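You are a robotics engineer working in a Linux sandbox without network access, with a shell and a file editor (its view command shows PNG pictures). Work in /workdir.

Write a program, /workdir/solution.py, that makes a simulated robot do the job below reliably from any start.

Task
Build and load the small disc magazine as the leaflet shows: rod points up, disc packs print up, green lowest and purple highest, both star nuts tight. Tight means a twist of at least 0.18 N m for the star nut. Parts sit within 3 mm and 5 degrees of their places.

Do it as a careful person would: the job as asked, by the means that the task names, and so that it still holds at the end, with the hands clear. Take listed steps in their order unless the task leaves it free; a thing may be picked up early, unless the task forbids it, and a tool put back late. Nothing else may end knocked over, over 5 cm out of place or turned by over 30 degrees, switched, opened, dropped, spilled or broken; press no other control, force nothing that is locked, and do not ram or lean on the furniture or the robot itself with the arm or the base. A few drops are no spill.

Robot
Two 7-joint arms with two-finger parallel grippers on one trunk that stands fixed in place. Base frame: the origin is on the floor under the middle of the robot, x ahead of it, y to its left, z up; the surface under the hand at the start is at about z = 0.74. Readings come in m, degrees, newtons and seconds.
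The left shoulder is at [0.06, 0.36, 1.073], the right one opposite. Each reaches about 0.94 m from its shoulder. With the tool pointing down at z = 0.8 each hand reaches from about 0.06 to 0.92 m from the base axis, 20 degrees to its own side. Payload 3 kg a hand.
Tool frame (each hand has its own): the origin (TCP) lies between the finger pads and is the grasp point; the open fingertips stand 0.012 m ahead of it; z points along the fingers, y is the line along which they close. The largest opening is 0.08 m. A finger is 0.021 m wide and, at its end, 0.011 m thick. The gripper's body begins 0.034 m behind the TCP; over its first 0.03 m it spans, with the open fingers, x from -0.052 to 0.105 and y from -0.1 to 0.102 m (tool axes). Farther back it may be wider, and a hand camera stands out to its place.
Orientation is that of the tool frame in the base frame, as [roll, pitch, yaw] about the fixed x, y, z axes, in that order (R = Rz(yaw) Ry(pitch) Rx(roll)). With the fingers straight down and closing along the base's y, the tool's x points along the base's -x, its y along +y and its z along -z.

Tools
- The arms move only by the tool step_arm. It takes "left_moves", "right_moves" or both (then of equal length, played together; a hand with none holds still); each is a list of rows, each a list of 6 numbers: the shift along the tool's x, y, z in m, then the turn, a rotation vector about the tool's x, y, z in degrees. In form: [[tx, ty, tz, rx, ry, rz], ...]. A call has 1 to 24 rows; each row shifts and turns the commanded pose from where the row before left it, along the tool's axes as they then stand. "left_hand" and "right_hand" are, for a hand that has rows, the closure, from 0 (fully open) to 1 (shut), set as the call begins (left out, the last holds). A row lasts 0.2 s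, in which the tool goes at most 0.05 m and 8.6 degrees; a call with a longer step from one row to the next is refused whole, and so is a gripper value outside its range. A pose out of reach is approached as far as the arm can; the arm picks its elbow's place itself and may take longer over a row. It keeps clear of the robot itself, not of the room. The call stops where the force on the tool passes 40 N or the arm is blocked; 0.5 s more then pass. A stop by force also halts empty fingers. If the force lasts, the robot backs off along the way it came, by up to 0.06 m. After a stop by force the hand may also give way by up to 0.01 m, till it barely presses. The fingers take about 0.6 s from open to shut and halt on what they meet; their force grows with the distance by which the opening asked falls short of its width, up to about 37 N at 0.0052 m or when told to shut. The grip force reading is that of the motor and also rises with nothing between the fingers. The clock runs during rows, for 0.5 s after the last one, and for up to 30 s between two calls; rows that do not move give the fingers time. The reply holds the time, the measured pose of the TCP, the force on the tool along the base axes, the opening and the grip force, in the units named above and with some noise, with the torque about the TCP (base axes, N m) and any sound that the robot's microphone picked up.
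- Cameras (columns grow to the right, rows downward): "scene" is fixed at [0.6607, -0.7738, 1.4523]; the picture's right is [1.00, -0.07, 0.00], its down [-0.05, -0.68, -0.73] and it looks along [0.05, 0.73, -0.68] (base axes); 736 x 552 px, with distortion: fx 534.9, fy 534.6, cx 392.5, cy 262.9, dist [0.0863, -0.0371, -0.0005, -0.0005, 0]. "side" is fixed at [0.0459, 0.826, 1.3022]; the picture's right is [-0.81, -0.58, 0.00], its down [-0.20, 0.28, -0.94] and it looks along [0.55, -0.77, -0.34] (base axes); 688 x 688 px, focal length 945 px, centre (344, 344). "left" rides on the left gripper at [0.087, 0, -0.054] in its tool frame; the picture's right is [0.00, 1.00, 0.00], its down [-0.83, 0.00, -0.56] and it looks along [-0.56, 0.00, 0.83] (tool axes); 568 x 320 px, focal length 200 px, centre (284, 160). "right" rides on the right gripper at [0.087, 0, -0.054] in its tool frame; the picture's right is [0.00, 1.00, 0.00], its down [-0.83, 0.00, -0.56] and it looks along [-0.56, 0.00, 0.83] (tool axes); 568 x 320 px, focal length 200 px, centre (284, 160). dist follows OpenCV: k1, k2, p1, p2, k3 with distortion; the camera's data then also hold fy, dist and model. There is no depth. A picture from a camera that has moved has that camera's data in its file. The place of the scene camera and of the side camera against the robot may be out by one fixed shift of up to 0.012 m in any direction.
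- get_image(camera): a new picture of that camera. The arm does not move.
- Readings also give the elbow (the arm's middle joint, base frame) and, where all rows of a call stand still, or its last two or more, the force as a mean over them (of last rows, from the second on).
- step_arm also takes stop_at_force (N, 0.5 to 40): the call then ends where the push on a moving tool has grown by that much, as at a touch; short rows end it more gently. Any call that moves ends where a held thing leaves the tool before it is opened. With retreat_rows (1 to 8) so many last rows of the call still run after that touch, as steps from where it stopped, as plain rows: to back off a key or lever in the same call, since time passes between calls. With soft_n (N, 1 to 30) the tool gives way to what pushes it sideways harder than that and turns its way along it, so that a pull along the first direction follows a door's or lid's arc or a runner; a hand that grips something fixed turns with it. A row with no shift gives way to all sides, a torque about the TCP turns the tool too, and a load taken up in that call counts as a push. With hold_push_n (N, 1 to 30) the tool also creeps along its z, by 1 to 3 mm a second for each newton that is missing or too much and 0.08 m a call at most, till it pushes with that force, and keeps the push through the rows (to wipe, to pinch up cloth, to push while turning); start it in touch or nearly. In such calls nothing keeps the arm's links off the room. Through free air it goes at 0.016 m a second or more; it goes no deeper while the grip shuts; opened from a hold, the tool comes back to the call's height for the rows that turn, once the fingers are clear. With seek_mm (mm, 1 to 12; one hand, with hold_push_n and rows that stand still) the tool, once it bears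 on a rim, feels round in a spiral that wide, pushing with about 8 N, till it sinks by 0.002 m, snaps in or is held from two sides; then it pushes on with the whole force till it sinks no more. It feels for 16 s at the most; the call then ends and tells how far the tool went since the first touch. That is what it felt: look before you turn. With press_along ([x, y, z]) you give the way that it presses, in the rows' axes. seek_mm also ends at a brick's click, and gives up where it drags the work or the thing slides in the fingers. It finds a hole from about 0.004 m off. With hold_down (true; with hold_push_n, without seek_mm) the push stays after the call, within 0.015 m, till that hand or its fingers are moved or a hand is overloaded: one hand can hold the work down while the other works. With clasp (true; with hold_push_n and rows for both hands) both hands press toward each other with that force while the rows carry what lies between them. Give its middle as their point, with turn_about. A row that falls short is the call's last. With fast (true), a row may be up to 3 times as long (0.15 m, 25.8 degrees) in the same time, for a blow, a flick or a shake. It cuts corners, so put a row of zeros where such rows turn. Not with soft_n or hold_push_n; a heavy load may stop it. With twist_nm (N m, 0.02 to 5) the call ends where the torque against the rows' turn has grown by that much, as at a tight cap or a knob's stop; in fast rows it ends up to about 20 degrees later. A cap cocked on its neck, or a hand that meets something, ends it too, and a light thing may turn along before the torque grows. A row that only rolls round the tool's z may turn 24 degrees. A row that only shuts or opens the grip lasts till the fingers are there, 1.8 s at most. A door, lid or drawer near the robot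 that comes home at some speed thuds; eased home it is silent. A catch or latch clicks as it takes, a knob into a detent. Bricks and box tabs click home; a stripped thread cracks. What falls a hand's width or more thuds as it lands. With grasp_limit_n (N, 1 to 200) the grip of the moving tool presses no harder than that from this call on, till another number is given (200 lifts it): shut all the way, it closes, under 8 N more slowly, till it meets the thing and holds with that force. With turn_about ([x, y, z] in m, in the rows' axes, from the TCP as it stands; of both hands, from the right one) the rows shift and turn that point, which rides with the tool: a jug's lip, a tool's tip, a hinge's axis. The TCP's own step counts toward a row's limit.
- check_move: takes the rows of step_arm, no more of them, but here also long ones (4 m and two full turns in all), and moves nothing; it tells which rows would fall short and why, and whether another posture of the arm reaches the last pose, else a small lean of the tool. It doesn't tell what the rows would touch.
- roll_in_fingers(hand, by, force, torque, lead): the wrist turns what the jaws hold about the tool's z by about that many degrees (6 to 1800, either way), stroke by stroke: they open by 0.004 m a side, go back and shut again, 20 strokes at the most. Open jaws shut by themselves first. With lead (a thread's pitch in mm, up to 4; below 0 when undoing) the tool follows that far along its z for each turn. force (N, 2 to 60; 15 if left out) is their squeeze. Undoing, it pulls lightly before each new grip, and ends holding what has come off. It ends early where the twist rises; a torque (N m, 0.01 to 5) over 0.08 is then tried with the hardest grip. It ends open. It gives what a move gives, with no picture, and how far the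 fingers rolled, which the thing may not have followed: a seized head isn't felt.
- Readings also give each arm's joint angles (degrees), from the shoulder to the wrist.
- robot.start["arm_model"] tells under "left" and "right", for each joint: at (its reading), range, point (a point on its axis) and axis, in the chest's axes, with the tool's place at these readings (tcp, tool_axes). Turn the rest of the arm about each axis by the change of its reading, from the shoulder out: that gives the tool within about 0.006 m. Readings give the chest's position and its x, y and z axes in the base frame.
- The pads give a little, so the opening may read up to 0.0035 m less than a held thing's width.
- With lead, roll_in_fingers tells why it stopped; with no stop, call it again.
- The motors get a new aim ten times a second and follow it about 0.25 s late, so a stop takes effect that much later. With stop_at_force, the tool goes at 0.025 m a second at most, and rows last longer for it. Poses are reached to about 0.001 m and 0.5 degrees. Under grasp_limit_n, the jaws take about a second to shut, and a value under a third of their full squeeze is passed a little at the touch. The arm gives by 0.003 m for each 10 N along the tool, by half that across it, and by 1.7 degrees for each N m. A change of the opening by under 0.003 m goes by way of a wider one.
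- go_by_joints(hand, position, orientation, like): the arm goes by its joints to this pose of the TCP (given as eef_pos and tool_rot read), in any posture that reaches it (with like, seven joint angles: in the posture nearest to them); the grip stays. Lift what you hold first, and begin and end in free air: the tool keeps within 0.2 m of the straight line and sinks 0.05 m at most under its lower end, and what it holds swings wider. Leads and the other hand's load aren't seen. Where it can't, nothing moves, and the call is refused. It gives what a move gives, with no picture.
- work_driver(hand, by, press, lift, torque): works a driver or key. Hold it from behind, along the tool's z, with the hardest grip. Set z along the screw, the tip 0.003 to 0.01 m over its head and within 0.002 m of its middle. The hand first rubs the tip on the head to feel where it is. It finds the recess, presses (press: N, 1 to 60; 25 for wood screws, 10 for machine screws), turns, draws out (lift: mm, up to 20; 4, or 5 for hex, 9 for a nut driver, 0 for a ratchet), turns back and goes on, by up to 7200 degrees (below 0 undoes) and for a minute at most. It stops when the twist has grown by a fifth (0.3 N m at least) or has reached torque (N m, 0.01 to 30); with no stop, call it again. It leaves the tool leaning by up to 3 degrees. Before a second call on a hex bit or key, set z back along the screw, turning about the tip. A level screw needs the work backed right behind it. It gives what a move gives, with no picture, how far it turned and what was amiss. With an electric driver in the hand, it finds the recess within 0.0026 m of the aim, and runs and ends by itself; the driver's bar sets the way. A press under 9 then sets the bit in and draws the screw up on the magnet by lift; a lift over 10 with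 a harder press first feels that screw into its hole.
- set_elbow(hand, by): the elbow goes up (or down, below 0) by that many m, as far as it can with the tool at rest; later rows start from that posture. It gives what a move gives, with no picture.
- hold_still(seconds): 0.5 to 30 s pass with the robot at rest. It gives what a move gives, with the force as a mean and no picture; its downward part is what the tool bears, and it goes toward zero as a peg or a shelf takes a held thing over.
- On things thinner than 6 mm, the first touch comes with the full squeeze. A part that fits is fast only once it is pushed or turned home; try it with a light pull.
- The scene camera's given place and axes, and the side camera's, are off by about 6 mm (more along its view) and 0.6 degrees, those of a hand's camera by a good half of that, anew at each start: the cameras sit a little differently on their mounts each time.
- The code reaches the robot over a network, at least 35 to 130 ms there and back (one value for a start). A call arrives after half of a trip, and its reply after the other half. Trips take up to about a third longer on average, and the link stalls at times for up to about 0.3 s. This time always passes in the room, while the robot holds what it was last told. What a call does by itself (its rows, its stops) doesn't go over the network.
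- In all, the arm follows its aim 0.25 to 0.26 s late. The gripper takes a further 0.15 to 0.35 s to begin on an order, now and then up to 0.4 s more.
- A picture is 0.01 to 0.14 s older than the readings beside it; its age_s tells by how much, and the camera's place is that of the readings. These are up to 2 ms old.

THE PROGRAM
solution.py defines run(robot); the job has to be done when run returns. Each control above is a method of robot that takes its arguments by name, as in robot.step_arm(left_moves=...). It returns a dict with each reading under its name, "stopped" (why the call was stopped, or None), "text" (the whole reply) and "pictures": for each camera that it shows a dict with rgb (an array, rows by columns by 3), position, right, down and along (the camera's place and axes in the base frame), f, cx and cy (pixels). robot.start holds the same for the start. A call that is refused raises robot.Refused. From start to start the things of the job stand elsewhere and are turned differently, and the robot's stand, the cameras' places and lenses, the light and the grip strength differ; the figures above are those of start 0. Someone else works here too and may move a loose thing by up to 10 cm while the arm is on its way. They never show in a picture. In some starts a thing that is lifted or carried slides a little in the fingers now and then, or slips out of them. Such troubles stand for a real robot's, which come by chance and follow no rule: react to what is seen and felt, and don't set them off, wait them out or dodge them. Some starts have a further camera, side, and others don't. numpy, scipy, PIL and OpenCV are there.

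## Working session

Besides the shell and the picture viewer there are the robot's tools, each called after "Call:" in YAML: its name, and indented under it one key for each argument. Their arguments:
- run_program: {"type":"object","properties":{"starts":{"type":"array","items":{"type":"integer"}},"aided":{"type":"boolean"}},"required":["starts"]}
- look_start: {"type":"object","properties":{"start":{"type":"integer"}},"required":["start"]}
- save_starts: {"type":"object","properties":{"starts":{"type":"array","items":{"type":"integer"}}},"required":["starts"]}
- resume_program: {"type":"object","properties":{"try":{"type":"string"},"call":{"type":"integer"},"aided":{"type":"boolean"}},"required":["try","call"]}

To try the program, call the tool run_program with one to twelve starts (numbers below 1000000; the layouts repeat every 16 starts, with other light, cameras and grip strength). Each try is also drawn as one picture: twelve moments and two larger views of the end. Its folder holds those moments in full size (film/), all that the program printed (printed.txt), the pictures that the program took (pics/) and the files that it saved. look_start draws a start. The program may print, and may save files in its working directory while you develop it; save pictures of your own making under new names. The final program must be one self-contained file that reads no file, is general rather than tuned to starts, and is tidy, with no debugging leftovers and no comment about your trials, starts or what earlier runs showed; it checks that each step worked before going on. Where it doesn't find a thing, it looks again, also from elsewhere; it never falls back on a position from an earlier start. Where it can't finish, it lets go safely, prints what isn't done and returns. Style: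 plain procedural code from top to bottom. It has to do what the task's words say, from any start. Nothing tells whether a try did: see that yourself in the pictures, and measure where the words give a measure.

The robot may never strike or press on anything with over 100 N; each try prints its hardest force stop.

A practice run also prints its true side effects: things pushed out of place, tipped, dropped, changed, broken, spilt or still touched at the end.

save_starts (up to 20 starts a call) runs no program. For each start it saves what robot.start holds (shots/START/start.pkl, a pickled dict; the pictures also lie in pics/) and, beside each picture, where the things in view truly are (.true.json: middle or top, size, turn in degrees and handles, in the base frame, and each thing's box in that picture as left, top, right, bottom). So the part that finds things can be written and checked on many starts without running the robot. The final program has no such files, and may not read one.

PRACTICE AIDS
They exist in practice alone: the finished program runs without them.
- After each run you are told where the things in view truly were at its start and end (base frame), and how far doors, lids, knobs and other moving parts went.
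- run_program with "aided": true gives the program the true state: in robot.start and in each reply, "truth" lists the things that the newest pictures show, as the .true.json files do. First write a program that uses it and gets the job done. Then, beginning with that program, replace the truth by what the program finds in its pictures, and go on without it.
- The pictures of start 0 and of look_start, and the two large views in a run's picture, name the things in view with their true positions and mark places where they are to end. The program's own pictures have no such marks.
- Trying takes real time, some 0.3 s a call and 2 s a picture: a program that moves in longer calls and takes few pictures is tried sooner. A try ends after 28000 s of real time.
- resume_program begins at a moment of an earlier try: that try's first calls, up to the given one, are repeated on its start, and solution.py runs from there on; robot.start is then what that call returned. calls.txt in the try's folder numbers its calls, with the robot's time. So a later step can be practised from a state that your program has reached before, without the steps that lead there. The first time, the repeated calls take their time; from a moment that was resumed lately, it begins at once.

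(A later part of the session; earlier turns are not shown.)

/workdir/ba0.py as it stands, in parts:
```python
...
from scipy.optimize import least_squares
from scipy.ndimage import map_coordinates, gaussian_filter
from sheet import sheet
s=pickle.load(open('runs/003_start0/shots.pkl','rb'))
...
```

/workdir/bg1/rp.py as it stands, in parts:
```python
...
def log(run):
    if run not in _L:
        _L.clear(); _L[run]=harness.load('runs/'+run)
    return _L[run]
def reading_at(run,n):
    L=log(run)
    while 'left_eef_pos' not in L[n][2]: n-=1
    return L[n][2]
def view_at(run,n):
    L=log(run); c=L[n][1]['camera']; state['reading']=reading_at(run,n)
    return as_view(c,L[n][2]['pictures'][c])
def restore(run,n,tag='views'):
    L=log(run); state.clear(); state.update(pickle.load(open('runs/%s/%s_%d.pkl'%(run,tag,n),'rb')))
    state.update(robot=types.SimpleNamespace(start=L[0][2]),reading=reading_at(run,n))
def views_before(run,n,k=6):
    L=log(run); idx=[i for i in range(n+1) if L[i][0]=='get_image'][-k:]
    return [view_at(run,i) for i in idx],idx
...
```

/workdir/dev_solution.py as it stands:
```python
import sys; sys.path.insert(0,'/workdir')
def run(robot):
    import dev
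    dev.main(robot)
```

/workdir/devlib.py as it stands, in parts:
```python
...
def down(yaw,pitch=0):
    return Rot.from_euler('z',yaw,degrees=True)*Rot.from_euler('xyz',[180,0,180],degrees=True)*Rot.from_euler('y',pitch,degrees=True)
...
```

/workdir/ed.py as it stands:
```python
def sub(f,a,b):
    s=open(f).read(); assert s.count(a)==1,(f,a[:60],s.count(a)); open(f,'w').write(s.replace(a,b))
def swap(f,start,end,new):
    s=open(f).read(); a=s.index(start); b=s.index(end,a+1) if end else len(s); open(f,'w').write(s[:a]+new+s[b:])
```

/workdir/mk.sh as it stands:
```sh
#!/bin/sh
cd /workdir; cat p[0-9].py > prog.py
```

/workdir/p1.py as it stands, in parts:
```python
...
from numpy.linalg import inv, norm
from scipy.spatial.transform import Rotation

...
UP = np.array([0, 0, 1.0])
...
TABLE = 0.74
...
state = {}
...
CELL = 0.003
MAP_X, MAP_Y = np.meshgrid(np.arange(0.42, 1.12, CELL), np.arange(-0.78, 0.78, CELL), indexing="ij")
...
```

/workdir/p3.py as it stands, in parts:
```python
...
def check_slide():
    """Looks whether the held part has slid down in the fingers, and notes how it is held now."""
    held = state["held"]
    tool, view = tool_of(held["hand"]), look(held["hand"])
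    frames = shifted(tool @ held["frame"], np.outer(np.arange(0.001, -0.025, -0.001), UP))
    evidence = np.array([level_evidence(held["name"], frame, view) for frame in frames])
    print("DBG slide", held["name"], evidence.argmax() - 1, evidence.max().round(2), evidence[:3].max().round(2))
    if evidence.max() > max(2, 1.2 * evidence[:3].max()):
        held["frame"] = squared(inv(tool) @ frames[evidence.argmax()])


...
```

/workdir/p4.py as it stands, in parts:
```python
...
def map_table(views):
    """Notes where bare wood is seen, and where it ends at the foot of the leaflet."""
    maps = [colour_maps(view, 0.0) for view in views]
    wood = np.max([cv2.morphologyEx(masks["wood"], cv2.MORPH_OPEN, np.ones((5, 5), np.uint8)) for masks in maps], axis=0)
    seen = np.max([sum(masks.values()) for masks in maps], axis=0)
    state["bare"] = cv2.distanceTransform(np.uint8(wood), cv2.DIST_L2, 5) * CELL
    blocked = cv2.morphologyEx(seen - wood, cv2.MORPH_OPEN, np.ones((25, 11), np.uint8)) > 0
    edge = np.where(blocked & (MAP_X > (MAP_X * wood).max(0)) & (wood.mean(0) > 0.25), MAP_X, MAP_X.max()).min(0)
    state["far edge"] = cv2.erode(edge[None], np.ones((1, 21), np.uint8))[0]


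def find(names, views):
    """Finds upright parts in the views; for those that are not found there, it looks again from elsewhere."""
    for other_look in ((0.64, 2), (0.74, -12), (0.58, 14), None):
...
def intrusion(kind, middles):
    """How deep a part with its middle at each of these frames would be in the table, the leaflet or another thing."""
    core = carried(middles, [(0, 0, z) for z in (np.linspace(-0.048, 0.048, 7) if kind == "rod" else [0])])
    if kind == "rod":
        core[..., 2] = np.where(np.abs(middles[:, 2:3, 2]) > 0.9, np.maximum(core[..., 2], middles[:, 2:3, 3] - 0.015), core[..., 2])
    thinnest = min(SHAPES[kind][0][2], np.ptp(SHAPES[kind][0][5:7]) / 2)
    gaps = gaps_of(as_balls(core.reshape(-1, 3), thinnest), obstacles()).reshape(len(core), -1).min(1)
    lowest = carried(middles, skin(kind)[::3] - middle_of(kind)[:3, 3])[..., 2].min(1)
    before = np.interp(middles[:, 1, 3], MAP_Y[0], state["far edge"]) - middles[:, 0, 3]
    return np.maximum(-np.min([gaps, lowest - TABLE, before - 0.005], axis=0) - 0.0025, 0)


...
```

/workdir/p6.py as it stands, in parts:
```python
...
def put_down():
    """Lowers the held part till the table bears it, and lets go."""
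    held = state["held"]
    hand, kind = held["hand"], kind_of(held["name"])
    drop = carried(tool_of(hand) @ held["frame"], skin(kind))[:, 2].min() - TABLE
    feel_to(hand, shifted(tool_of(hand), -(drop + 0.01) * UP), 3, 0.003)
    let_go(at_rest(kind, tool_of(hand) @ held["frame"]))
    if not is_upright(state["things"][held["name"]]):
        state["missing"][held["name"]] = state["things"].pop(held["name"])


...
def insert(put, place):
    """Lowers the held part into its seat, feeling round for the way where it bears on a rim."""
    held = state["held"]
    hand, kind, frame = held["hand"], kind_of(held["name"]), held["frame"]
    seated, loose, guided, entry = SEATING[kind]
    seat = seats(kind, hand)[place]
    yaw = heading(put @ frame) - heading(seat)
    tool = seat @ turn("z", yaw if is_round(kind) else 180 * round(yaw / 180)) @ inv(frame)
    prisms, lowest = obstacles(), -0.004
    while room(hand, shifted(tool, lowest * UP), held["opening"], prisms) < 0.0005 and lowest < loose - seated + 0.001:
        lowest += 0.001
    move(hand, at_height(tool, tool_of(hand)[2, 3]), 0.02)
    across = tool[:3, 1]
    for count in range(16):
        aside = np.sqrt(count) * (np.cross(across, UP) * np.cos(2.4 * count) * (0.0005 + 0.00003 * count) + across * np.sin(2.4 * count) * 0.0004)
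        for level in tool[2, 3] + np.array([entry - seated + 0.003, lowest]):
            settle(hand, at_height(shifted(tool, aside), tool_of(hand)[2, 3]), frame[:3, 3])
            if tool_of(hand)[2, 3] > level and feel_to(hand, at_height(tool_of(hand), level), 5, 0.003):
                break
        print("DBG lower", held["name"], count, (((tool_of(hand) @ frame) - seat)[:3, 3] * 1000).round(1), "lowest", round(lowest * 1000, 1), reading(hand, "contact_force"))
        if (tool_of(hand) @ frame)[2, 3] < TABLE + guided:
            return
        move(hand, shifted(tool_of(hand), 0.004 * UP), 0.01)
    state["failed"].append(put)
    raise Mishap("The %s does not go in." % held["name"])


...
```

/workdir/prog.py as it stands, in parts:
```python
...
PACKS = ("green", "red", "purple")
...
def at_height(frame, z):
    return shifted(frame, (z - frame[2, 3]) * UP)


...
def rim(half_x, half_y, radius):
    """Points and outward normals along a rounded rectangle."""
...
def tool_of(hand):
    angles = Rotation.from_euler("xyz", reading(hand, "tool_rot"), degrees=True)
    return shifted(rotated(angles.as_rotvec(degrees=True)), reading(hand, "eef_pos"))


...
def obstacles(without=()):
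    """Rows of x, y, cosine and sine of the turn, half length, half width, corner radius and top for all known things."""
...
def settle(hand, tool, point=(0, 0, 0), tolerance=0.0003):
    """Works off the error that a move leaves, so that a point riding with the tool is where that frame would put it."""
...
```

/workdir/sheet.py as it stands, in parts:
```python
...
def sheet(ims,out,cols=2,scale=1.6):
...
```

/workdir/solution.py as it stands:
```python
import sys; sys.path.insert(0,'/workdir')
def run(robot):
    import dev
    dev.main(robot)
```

```bash
cd /workdir && cat > /tmp/e.py <<'E'
import sys; sys.path.insert(0,'/workdir')
from ed import *
sub('p3.py','np.arange(0.001, -0.025, -0.001)','np.arange(0.001, -0.022, -0.001)')
sub('p3.py','max(2, 1.2 * evidence[:3].max())','max(1.8, 1.4 * evidence[:3].max())')
sub('p6.py','prisms, lowest = obstacles(), -0.004','prisms, lowest = obstacles(), -0.02')
sub('p6.py','-(drop + 0.01) * UP','-(drop + 0.025) * UP')
sub('p4.py','''    """Notes where bare wood is seen, and where it ends at the foot of the leaflet."""''','''    """Notes where bare wood is seen, where it ends at the foot of the leaflet, and how far each place is inside its borders."""''')
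sub('p4.py','''    state["far edge"] = cv2.erode(edge[None], np.ones((1, 21), np.uint8))[0]
''','''    state["far edge"] = cv2.erode(edge[None], np.ones((1, 21), np.uint8))[0]
    border = max(cv2.findContours(np.uint8(wood), cv2.RETR_EXTERNAL, cv2.CHAIN_APPROX_SIMPLE)[0], key=cv2.contourArea)
    inside = cv2.fillPoly(np.zeros(wood.shape, np.uint8), [cv2.convexHull(border)], 1) * (MAP_X < state["far edge"])
    state["inside"] = cv2.distanceTransform(inside, cv2.DIST_L2, 5) * CELL
''')
sub('p4.py','''    before = np.interp(middles[:, 1, 3], MAP_Y[0], state["far edge"]) - middles[:, 0, 3]
    return np.maximum(-np.min([gaps, lowest - TABLE, before - 0.005], axis=0) - 0.0025, 0)''','''    inside = map_coordinates(state["inside"], ((middles[:, :2, 3] - (MAP_X[0, 0], MAP_Y[0, 0])) / CELL).T, order=1)
    return np.maximum(-np.min([gaps, lowest - TABLE, inside - 0.018], axis=0) - 0.0025, 0)''')
sub('p4.py','would be in the table, the leaflet or another thing."""','would be in the table, past its border or in another thing."""')
sub('p1.py','from scipy.spatial.transform','from scipy.ndimage import map_coordinates\nfrom scipy.spatial.transform')
E
python /tmp/e.py && ./mk.sh && cat > x.py <<'E'
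from rp import *
from sheet import sheet
ims=[]
for run in ['022_start64','022_start67','022_start70','022_start73','023_start83','023_start93']:
    f=sorted(glob.glob('runs/%s/*_*.pkl'%run))[0];tag,n=f.split('/')[-1][:-4].split('_');restore(run,int(n),tag)
    L=log(run);idx=[i for i in range(len(L)) if L[i][0]=='get_image'][:4]
    V=[view_at(run,i) for i in idx];map_table(V)
    im=np.uint8(np.dstack([state['inside']>0.0155,state['bare']>0,state['inside']>0])*200);ims.append(im[::-1,::-1])
sheet(ims,'v/a.png',2,1.2)
E
python x.py
```

```text
(no output)
```

View /workdir/v/a.png

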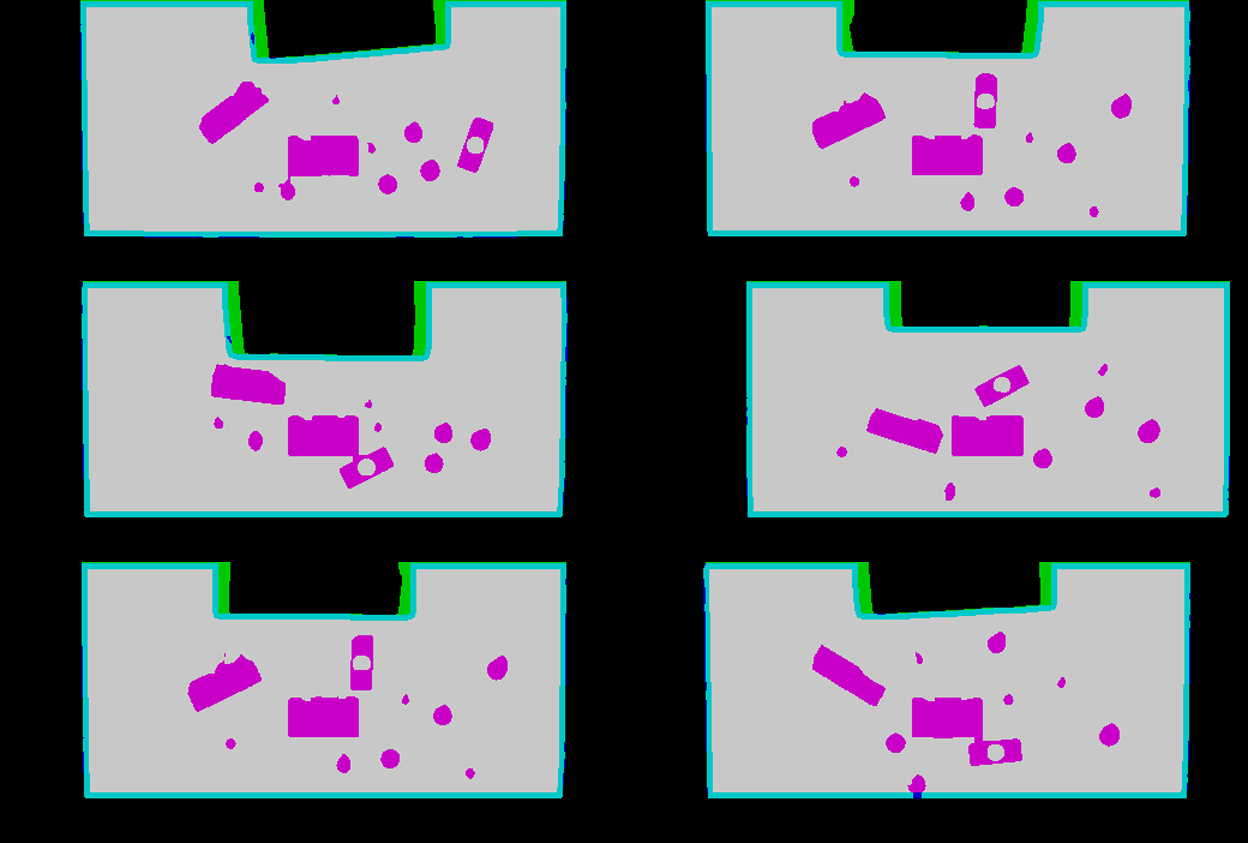

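```bash
cd /workdir && cat > final.sh <<'E'
#!/bin/sh
cd /workdir; ./mk.sh; grep -v 'print("DBG' prog.py > final.py; python -m py_compile final.py && cp final.py solution.py; wc -l solution.py; grep -c DBG solution.py
E
chmod +x final.sh; ./final.sh; python - <<'E'
import sys; sys.path.insert(0,'/workdir')
from ed import *
sub('rp.py',"    state.update(robot=types.SimpleNamespace(start=L[0][2]),reading=reading_at(run,n))\n","    state.update(robot=types.SimpleNamespace(start=L[0][2]),reading=reading_at(run,n));patch()\n")
sub('rp.py',"    V=[]\n    for cam","    V=[];patch()\n    for cam")
sub('rp.py',"def views_before","def patch():\n    if 'inside' not in state and 'far edge' in state: state['inside']=cv2.distanceTransform(np.uint8((MAP_X>.53)&(MAP_X<state['far edge'])),cv2.DIST_L2,5)*CELL\ndef views_before")
E
cat t17.py
```

```text
1645 solution.py
0
"""synthetic resting poses of a dropped rod on real layouts"""
from t10 import *
import copy
def rod_state(s,k):
    f=f'v/rodstate{s}_{k}.pkl'
    world(s)
    if not os.path.exists(f):
        for step in range(2):persist(do_step,step)
        for j in range(4):
            keep={}
            def grab(plan):
                keep.update(st=copy.deepcopy({a:b for a,b in state.items() if a in('things','fitted','in block','shifted')}),name=plan['name'],seat=next(iter(seats('rod').values())));m_install(plan)
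            prog.install=grab;persist(do_step,2+j);prog.install=m_install
            pickle.dump(keep,open(f'v/rodstate{s}_{j}.pkl','wb'))
    keep=pickle.load(open(f,'rb'));state.update(keep['st']);return keep['name'],keep['seat']
def drop(seed):
    rng=np.random.default_rng(seed);s=seed%16;k=int(rng.integers(4));name,seat=rod_state(s,k)
    home=state['things'].pop(name);state['in block'].discard(name);prisms=obstacles()
    while True:
        t=rng.uniform(.1,1);p=home[:2,3]*(1-t)+seat[:2,3]*t;a=rng.uniform(0,2*np.pi);d=np.array([np.cos(a),np.sin(a)])
        m=p+d*rng.uniform(0,.06)+np.array([-d[1],d[0]])*rng.normal()*.035
        u=np.linspace(-.053,.053,41);pts=np.c_[m+u[:,None]*d,np.full(41,TABLE)]
        side,_=offsets(pts,prisms);h=np.where(side<.0045,prisms[:,-1:]-.0007,TABLE).max(0)
        if h.max()>TABLE+.03 or (np.interp(pts[:,1],MAP_Y[0],state['far edge'])-pts[:,0]).min()<.008 or pts[:,0].min()<.54:continue
        slopes=np.linspace(-.6,.6,121);z=(h[None]-slopes[:,None]*u).max(1);i=np.argmin(z+1e-4*np.abs(slopes))
        axis=unit(np.r_[d,slopes[i]]);M=shifted(rotated(180*unit(axis+UP)),(*m,z[i]+.005/np.hypot(*axis[:2])))
        F=M@inv(middle_of('rod'))
        if h.max()>TABLE+.001 and rng.random()<.6:continue
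        note(name,F);return name,k,'flat' if h.max()<TABLE+.001 else 'on%d'%round((z[i]-TABLE)*1000)
if __name__=='__main__':
  for seed in (range(int(sys.argv[1]),int(sys.argv[2])) if len(sys.argv)==3 else map(int,sys.argv[2:])):
    name,k,how=drop(seed);M=state['things'][name]@middle_of('rod');t0=time.time();out.clear()
    try:persist(do_step,2+k)
    except Stuck as e:out.append('STUCK %s'%e)
    print(seed,k,how,(M-state['things']['base'])[:2,3].round(2),M[:2,2].round(1),round(time.time()-t0),'; '.join(out),flush=True)
```

Call:
run_program:
  starts: [108,109,110,111]

```text
start 108: the program ran to its end; ended at 1120 s after 492 calls; force stops 0; side effects: none; picture: runs/024_start108/film.png
truly, at the start (base frame, m): lift cylinder middle [0.65, 0.045, 0.764], turned -61.0 degrees; lift plate middle [0.833, 0.183, 0.747], turned 163.0 degrees; guide rod middle [0.72, 0.23, 0.801], turned -91.0 degrees; guide rod middle [0.719, 0.184, 0.801], turned -91.0 degrees; guide rod middle [0.718, 0.138, 0.801], turned -91.0 degrees; guide rod middle [0.717, 0.092, 0.801], turned -91.0 degrees; fine disc pack middle [0.607, -0.192, 0.747], turned 1.0 degrees; medium disc pack middle [0.588, 0.12, 0.747], turned 38.0 degrees; coarse disc pack middle [0.726, -0.166, 0.747], turned 168.0 degrees; ring plate middle [0.728, -0.243, 0.745], turned -179.0 degrees; star nut middle [0.706, -0.368, 0.749], turned -19.0 degrees; star nut middle [0.85, -0.228, 0.749], turned -121.0 degrees; rod block middle [0.718, 0.161, 0.754], turned -91.0 degrees
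truly, at the end (base frame, m): lift cylinder middle [0.73, -0.03, 0.772], turned 38.0 degrees; lift plate middle [0.73, -0.03, 0.792], turned 79.0 degrees; guide rod middle [0.748, -0.005, 0.801], turned -110.0 degrees; guide rod middle [0.712, -0.004, 0.801], turned -165.0 degrees; guide rod middle [0.712, -0.056, 0.801], turned -75.0 degrees; guide rod middle [0.748, -0.056, 0.801], turned -57.0 degrees; fine disc pack middle [0.731, -0.031, 0.806], turned 21.0 degrees; medium disc pack middle [0.73, -0.031, 0.821], turned 20.0 degrees; coarse disc pack middle [0.73, -0.03, 0.836], turned -172.0 degrees; ring plate middle [0.73, -0.03, 0.85], turned -90.0 degrees; star nut middle [0.73, -0.082, 0.864], turned -23.0 degrees; star nut middle [0.73, 0.022, 0.864], turned -91.0 degrees; rod block middle [0.718, 0.161, 0.754], turned -91.0 degrees
The plate slipped out of the fingers.
The magazine is built and loaded.

start 109: the program ran to its end; ended at 1193 s after 522 calls; force stops 0; side effects: none; picture: runs/024_start109/film.png
truly, at the start (base frame, m): lift cylinder middle [0.776, -0.183, 0.764], turned -20.0 degrees; lift plate middle [0.565, 0.045, 0.747], turned 103.0 degrees; guide rod middle [0.864, 0.275, 0.801], turned -121.0 degrees; guide rod middle [0.841, 0.235, 0.801], turned -121.0 degrees; guide rod middle [0.817, 0.196, 0.801], turned -121.0 degrees; guide rod middle [0.793, 0.156, 0.801], turned -121.0 degrees; fine disc pack middle [0.913, -0.153, 0.747], turned -57.0 degrees; medium disc pack middle [0.667, 0.099, 0.747], turned 18.0 degrees; coarse disc pack middle [0.686, -0.434, 0.747], turned -174.0 degrees; ring plate middle [0.644, -0.15, 0.745], turned -84.0 degrees; star nut middle [0.874, 0.038, 0.749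], turned 25.0 degrees; star nut middle [0.815, -0.315, 0.749], turned -172.0 degrees; rod block middle [0.829, 0.215, 0.754], turned -121.0 degrees
truly, at the end (base frame, m): lift cylinder middle [0.73, -0.03, 0.772], turned -15.0 degrees; lift plate middle [0.73, -0.03, 0.792], turned 83.0 degrees; guide rod middle [0.712, -0.056, 0.801], turned -148.0 degrees; guide rod middle [0.712, -0.004, 0.801], turned 155.0 degrees; guide rod middle [0.748, -0.056, 0.801], turned -177.0 degrees; guide rod middle [0.748, -0.004, 0.801], turned -135.0 degrees; fine disc pack middle [0.727, -0.03, 0.806], turned -22.0 degrees; medium disc pack middle [0.73, -0.029, 0.821], turned 9.0 degrees; coarse disc pack middle [0.728, -0.03, 0.836], turned -134.0 degrees; ring plate middle [0.729, -0.03, 0.85], turned -90.0 degrees; star nut middle [0.73, 0.022, 0.864], turned 130.0 degrees; star nut middle [0.73, -0.082, 0.864], turned -175.0 degrees
The green is not seen where it should be.
The rod 2 slipped out of the fingers.
The left arm was stopped: stopped in row 2 (left hand): the held thing left the tool; the commanded pose is now the measured one
The magazine is built and loaded.

start 110: the program ran to its end; ended at 1153 s after 468 calls; force stops 0; side effects: none; picture: runs/024_start110/film.png
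truly, at the start (base frame, m): lift cylinder middle [0.596, 0.069, 0.764], turned 6.0 degrees; lift plate middle [0.585, 0.133, 0.747], turned 172.0 degrees; guide rod middle [0.808, 0.332, 0.801], turned -77.0 degrees; guide rod middle [0.819, 0.287, 0.801], turned -77.0 degrees; guide rod middle [0.829, 0.242, 0.801], turned -77.0 degrees; guide rod middle [0.84, 0.197, 0.801], turned -77.0 degrees; fine disc pack middle [0.608, -0.149, 0.747], turned 88.0 degrees; medium disc pack middle [0.813, 0.032, 0.747], turned -176.0 degrees; coarse disc pack middle [0.622, 0.006, 0.747], turned -89.0 degrees; ring plate middle [0.748, -0.217, 0.745], turned 10.0 degrees; star nut middle [0.624, -0.254, 0.749], turned -120.0 degrees; star nut middle [0.818, -0.099, 0.749], turned -42.0 degrees; rod block middle [0.824, 0.265, 0.754], turned -77.0 degrees
truly, at the end (base frame, m): lift cylinder middle [0.73, 0.02, 0.772], turned 15.0 degrees; lift plate middle [0.73, 0.019, 0.792], turned 177.0 degrees; guide rod middle [0.748, 0.045, 0.801], turned -101.0 degrees; guide rod middle [0.748, -0.006, 0.801], turned -115.0 degrees; guide rod middle [0.712, 0.045, 0.801], turned -160.0 degrees; guide rod middle [0.712, -0.006, 0.801], turned -110.0 degrees; fine disc pack middle [0.73, 0.02, 0.806], turned 97.0 degrees; medium disc pack middle [0.731, 0.02, 0.821], turned -71.0 degrees; coarse disc pack middle [0.73, 0.02, 0.836], turned -38.0 degrees; ring plate middle [0.729, 0.019, 0.85], turned 90.0 degrees; star nut middle [0.73, -0.032, 0.864], turned -130.0 degrees; star nut middle [0.73, 0.072, 0.864], turned 18.0 degrees
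The green is not seen where it should be.
The magazine is built and loaded.

start 111: the program ran to its end; ended at 1169 s after 510 calls; force stops 0; side effects: none; picture: runs/024_start111/film.png
truly, at the start (base frame, m): lift cylinder middle [0.942, 0.304, 0.764], turned 125.0 degrees; lift plate middle [0.589, 0.289, 0.747], turned -140.0 degrees; guide rod middle [0.805, 0.376, 0.801], turned -92.0 degrees; guide rod middle [0.803, 0.33, 0.801], turned -92.0 degrees; guide rod middle [0.801, 0.284, 0.801], turned -92.0 degrees; guide rod middle [0.8, 0.238, 0.801], turned -92.0 degrees; fine disc pack middle [0.586, -0.24, 0.747], turned 61.0 degrees; medium disc pack middle [0.932, -0.226, 0.747], turned 172.0 degrees; coarse disc pack middle [0.745, -0.353, 0.747], turned 94.0 degrees; ring plate middle [0.772, -0.159, 0.745], turned -67.0 degrees; star nut middle [0.809, 0.025, 0.749], turned -65.0 degrees; star nut middle [0.606, -0.006, 0.749], turned 163.0 degrees
truly, at the end (base frame, m): lift cylinder middle [0.73, 0.069, 0.772], turned -134.0 degrees; lift plate middle [0.73, 0.069, 0.792], turned 160.0 degrees; guide rod middle [0.712, 0.095, 0.801], turned 175.0 degrees; guide rod middle [0.748, 0.095, 0.801], turned -110.0 degrees; guide rod middle [0.748, 0.044, 0.801], turned -130.0 degrees; guide rod middle [0.712, 0.044, 0.801], turned -84.0 degrees; fine disc pack middle [0.729, 0.07, 0.806], turned 82.0 degrees; medium disc pack middle [0.729, 0.07, 0.821], turned 68.0 degrees; coarse disc pack middle [0.73, 0.07, 0.836], turned 129.0 degrees; ring plate middle [0.729, 0.07, 0.85], turned -90.0 degrees; star nut middle [0.73, 0.018, 0.864], turned 38.0 degrees; star nut middle [0.73, 0.122, 0.864], turned -168.0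 degrees; rod block middle [0.802, 0.307, 0.754], turned -92.0 degrees
The cylinder is not seen where it should be.
The magazine is built and loaded.
```

```bash
cd /workdir; cat > x.py <<'E'
from rp import *
import sys
BY=[-.03,.17,.07,-.03,.07,.07,-.03,-.13,-.03,-.13,.02,.02,-.03,-.03,.02,.07]
for d in sorted(glob.glob('runs/022_*')):
    L=log(d[5:]);s=int(d.split('start')[1]);txt=open(d+'/dbg.txt').read()
    for nm,key in (('fine disc pack','green'),('medium disc pack','red'),('coarse disc pack','purple')):
        out=[];last=None
        for i,(n,kw,r) in enumerate(L):
            T=[t for t in r.get('truth') or [] if t['name']==nm]
            if T:
                c=(np.array(T[0]['centre'])-(.73,BY[s%16],.74))*1000
                if norm(c[:2])<8 and c[2]<125 and (last is None or norm(c-last)>.9):out.append('%d:%s'%(i,','.join('%.0f'%x for x in c)));last=c
        print(s,key,' '.join(out))
print(T)
E
python x.py
```

```text
64 green 365:-1,1,124 366:-1,1,71 367:-1,1,66 403:0,1,66
64 red 402:-1,2,124 403:1,2,82 404:1,2,81 559:0,1,81
64 purple 464:-1,0,96
65 green 401:1,0,124 402:0,0,124 403:1,0,124 404:0,1,124 405:0,0,124 406:0,-1,124 407:0,-1,70 408:0,-1,66 439:1,-1,66 468:0,-1,66
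65 red 435:0,-1,124 438:1,0,81
65 purple 468:1,-1,96
66 green 246:0,1,124 248:0,-2,124 249:0,0,124 250:0,0,73 251:0,0,66 278:0,-1,67 279:0,-1,66 309:1,0,66
66 red 272:0,-1,124 276:0,0,124 277:0,-1,124 278:0,-1,82 279:0,-1,81 309:1,0,81
66 purple 303:1,-1,124 304:0,0,124 305:1,-1,124 306:0,1,124 307:1,-1,124 309:0,1,96
67 green 233:0,1,124 236:0,0,124 237:0,1,124 238:0,0,124 239:0,0,70 240:0,0,66 261:1,0,66
67 red 261:0,1,82 262:0,1,81 291:1,1,81
67 purple 288:0,1,124 290:1,1,124 291:1,2,96
68 green 333:0,0,71 334:0,0,66 364:0,0,67 365:0,1,66 389:-1,0,66
68 red 364:0,-1,81 365:-1,-1,81 388:0,0,81 389:-1,-1,81
68 purple 388:1,1,96 389:1,0,96
69 green 280:0,0,124 281:0,0,71 282:0,0,66 317:0,0,67 318:0,0,66
69 red 311:1,-2,124 312:0,-1,124 316:2,-1,124 317:2,-1,82 318:2,-1,81
69 purple 347:0,1,124 353:0,1,96
70 green 
70 red 
70 purple 
71 green 268:-2,0,72 269:-2,0,66 304:-1,0,66 336:0,0,66 337:-1,0,66
71 red 298:0,1,124 300:-1,0,124 303:1,1,124 304:0,1,81 336:1,1,81 337:0,1,81
71 purple 336:0,1,96 337:-2,1,96 361:-2,0,96 362:-3,1,116 394:1,1,97 395:0,1,96 424:1,1,96
72 green 329:0,0,124 330:0,0,72 331:0,0,66
72 red 354:-1,-1,124 355:1,0,124 357:0,1,123 358:0,0,123 359:0,-1,123 360:1,1,81 361:0,0,81
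72 purple 422:0,-1,124 424:0,0,124 428:1,-1,96 429:0,0,96
73 green 369:-1,-1,124 370:1,0,124 372:0,-1,124 374:1,0,124 375:1,1,72 376:1,1,66 439:1,1,67 440:1,1,66 539:1,0,66
73 red 410:0,-1,81
73 purple 438:1,-1,123 439:1,-1,97 440:1,-1,96
74 green 264:-1,0,71 265:-1,0,66 326:0,0,66
74 red 295:0,2,81
74 purple 326:0,-1,96
75 green 405:0,0,73 406:0,0,66 430:0,0,67 431:0,1,66
75 red 424:-1,0,124 425:0,0,124 426:0,-1,124 428:0,0,124 430:0,0,82 431:-1,0,81 461:0,0,81
75 purple 461:1,1,96 462:0,0,96
[{'name': 'coarse disc pack', 'centre': [0.73, 0.02, 0.836], 'size': [0.05, 0.05, 0.015], 'yaw': -24.0, 'tilt': 0, 'foot_top_z': [0.829, 0.844]}]
```

```bash
cd /workdir && ls runs/024_start109; grep -n "" runs/024_start109/calls.txt | sed -n '330,400p' | cut -c1-200
```

```text
calls.txt
film
film.png
pics
printed.txt
solution.py
330:330 600.1 s step_arm
331:331 601.3 s step_arm
332:332 602.5 s step_arm
333:333 603.6 s step_arm
334:334 604.8 s step_arm
335:335 607.4 s step_arm
336:336 608.5 s step_arm
337:337 609.7 s step_arm
338:338 611.1 s step_arm
339:339 611.2 s get_image
340:340 615.2 s step_arm
341:341 617.6 s step_arm
342:342 617.6 s get_image
343:343 618.9 s step_arm
344:344 621.3 s step_arm
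345:345 621.4 s get_image
346:346 623.5 s step_arm
347:347 624.6 s step_arm
348:348 626.5 s step_arm
349:349 628.0 s step_arm
350:350 629.0 s step_arm
351:351 629.1 s get_image
352:352 633.9 s step_arm
353:353 633.9 s get_image
354:354 635.4 s step_arm
355:355 636.5 s step_arm
356:356 637.7 s step_arm
357:357 638.9 s step_arm
358:358 640.1 s step_arm
359:359 641.3 s step_arm
360:360 643.5 s step_arm
361:361 644.6 s step_arm
362:362 648.8 s step_arm
363:363 650.3 s step_arm
364:364 651.5 s step_arm
365:365 653.1 s step_arm
366:366 653.1 s get_image
367:367 656.4 s step_arm
368:368 659.4 s step_arm
369:369 659.5 s get_image
370:370 661.0 s step_arm
371:371 663.4 s step_arm
372:372 663.4 s get_image
373:373 664.7 s step_arm
374:374 665.9 s step_arm
375:375 667.1 s step_arm
376:376 669.3 s step_arm
377:377 670.5 s step_arm
378:378 672.1 s step_arm
379:379 673.4 s step_arm
380:380 674.4 s step_arm
381:381 674.5 s get_image
382:382 677.9 s step_arm
383:383 678.0 s get_image
384:384 679.4 s step_arm
385:385 680.5 s step_arm
386:386 682.7 s step_arm
387:387 683.9 s step_arm
388:388 685.1 s step_arm
389:389 686.3 s step_arm
390:390 687.4 s step_arm
391:391 688.6 s step_arm
392:392 692.6 s step_arm
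393:393 694.1 s step_arm
394:394 695.3 s step_arm
395:395 696.9 s step_arm
396:396 697.0 s get_image
397:397 700.2 s step_arm
398:398 702.4 s step_arm
399:399 702.5 s get_image
400:400 703.8 s step_arm
```

```bash
cd /workdir && sed -n '/plan green/,/plan nut/p' runs/022_start71/dbg.txt | cut -c1-220; grep -h "DBG lower" runs/022_*/dbg.txt | awk '{k=$4; if(k=="rod"||k=="nut"){c=$6}else{c=$5}; n[k" "c]++} END{for(x in n) print x, n[x]}' | sort -k1,1 -k2,2n | tr '\n' ';'
```

```text
[239] DBG plan green right 2.38 [ 0.633 -0.083  0.758  0.    -0.    10.   ] [ 0.73  -0.13   0.822  0.    -0.    79.993] False t 393.4
[242] DBG measure green [ 0.3 -0.1] 1.0
[245] DBG measure green [-0.7 -0.3] 1.0
[250] DBG grip green right 0.0482 [-0.3  0.  18.5] [1.2, 0.9, -0.9]
[253] DBG slide green -1 3.39 3.39
[255] DBG slide green -1 3.74 3.74
[268] DBG lower green 0 [-1.2 -0.8  4.7] lowest 4.0 [0.7, -1.2, -0.9]
[272] DBG seated green 0.63
[272] DBG plan red right 3.12 [ 0.845 -0.347  0.759  2.113 -4.532 25.   ] [ 0.73  -0.13   0.835  4.924 -0.869 79.993] False t 444.2
[274] DBG measure red [-6.5  4.9] 0.98
[274] The red lies a little off.
[274] DBG plan red right 3.12 [ 0.839 -0.342  0.759  3.536 -3.536 45.   ] [ 0.73  -0.13   0.835  4.924 -0.869 79.993] False t 446.9
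[276] DBG measure red [-0.1 -0.3] 0.94
[279] DBG measure red [-0.2 -0.2] 1.0
[286] DBG grip red right 0.0486 [ 1.6  0.  18. ] [-0.3, -0.7, 0.7]
[289] DBG slide red 0 3.2 3.2
[291] DBG slide red 0 3.27 3.27
[304] DBG lower red 0 [0.4 0.7 0. ] lowest -4.0 [-0.5, 0.3, -0.4]
[308] DBG seated red 0.62
[308] DBG plan purple right 3.25 [ 0.611 -0.314  0.758  0.    -0.    50.   ] [ 0.73  -0.13   0.848  0.    -0.    79.993] False t 491.8
[310] DBG measure purple [ 0.2 -0.4] 1.0
[313] DBG measure purple [-0.7 -0. ] 1.0
[318] DBG grip purple right 0.0485 [-0.1 -0.  18.7] [-0.9, -0.2, -0.3]
[321] DBG slide purple 0 3.32 3.32
[323] DBG slide purple 0 3.79 3.79
[336] DBG lower purple 0 [ 0.1  0.6 -0.2] lowest -4.0 [-0.3, 0.5, 1.5]
[340] DBG seated purple 0.31
[340] The purple is not seen where it should be.
[352] DBG supports purple [0.47 0.95 0.86 0.94 0.88 0.92 0.83 0.94 0.87]
[352] DBG search purple [ 0.73  -0.13   0.836] 0.95 [ 0.7276 -0.1292  0.8362] [-0.022 -0.001  1.   ]
[352] DBG FOUND purple [ 0.7276 -0.1292  0.8362] tilt 1.2 truth [{'centre': [0.728, -0.129, 0.836], 'yaw': 54.0, 'tilt': 0, 'foot_top_z': [0.829, 0.844]}]
[352] DBG plan purple right 3.18 [ 0.727 -0.129  0.847  0.034 -1.242 94.9  ] [ 0.63   0.105  0.758  0.    -0.    90.   ] False t 553.9
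[354] DBG measure purple [ 0.  -0.2] 0.91
[357] DBG measure purple [0.  0.7] 0.88
[361] DBG grip purple right 0.0487 [-0.   0.  18.2] [0.1, -0.4, 0.9]
[364] DBG slide purple 1 3.76 3.76
[366] DBG slide purple 1 3.6 3.6
[370] DBG plan purple right 3.25 [ 0.63   0.106  0.757 -0.     0.    85.1  ] [ 0.73  -0.13   0.848  0.    -0.    79.993] False t 599.1
[372] DBG measure purple [-0.6 -0.7] 1.0
[375] DBG measure purple [-0.3 -0.2] 1.0
[381] DBG grip purple right 0.0487 [-0.4  0.  18. ] [0.9, 0.3, 0.0]
[384] DBG slide purple -1 3.99 3.99
[386] DBG slide purple -1 3.83 3.83
[394] DBG lower purple 0 [ 1.   1.1 -0.7] lowest -4.0 [-0.2, -1.4, 0.7]
[398] DBG seated purple 0.64
[398] DBG plan ring right 3.2 [  0.67   -0.539   0.754   0.     -0.    -41.153] [ 0.73  -0.13   0.86   0.    -0.    89.993] False t 635.4
[400] DBG measure ring [-0.1  0.2] 1.0
[403] DBG measure ring [0. 0.] 1.0
[407] DBG grip ring right 0.058 [ 0.2  0.  14.6] [-1.0, -0.3, 0.3]
[410] DBG slide ring 0 2.78 2.78
[413] DBG slide ring 0 3.02 3.02
[424] DBG lower ring 0 [0.5 0.1 0.6] lowest -4.0 [-0.1, -0.6, -0.8]
[428] DBG seated ring 0.9
[428] DBG plan nut 2 right 3.25 [ 0.791 -0.416  0.76   0.    -0.    40.   ] [ 0.73  -0.182  0.881  0.    -0.    59.993] False t 678.6
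cylinder 0 12;cylinder 1 6;cylinder 2 1;green 0 11;nut 0 25;nut 1 3;nut 2 3;nut 3 3;nut 4 3;nut 5 3;nut 6 3;nut 7 3;nut 8 3;nut 9 3;nut 10 3;nut 11 3;nut 12 3;nut 13 3;nut 14 3;nut 15 3;plate 0 12;plate 1 1;purple 0 12;red 0 11;ring 0 11;ring 1 2;rod 0 44;rod 1 4;rod 2 2;
```

```bash
cd /workdir && cat > /tmp/e.py <<'E'
import sys; sys.path.insert(0,'/workdir')
from ed import *
sub('p6.py','prisms, lowest = obstacles(), -0.02','prisms, lowest = obstacles(), 0.002 if kind in PACKS else -0.02')
sub('p6.py','''< TABLE + guided:
            return
''','''< TABLE + guided:
            if kind in PACKS:
                settle(hand, at_height(tool, tool_of(hand)[2, 3]), frame[:3, 3])
            return
''')
sub('p6.py','''"""Lowers the held part into its seat, feeling round for the way where it bears on a rim."""''','''"""Lowers the held part into its seat, feeling round for the way where it bears on a rim.
    A pack has play between the rods, so it is centred just over its seat and not pressed down."""''')
E
python /tmp/e.py && ./mk.sh && cp solution.py safe_v2.py && cp dev_solution.py solution.py && echo '{"default": {"chance":0.4,"kinds":["rod"]}}' > modes.json
```

```text
(no output)
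```

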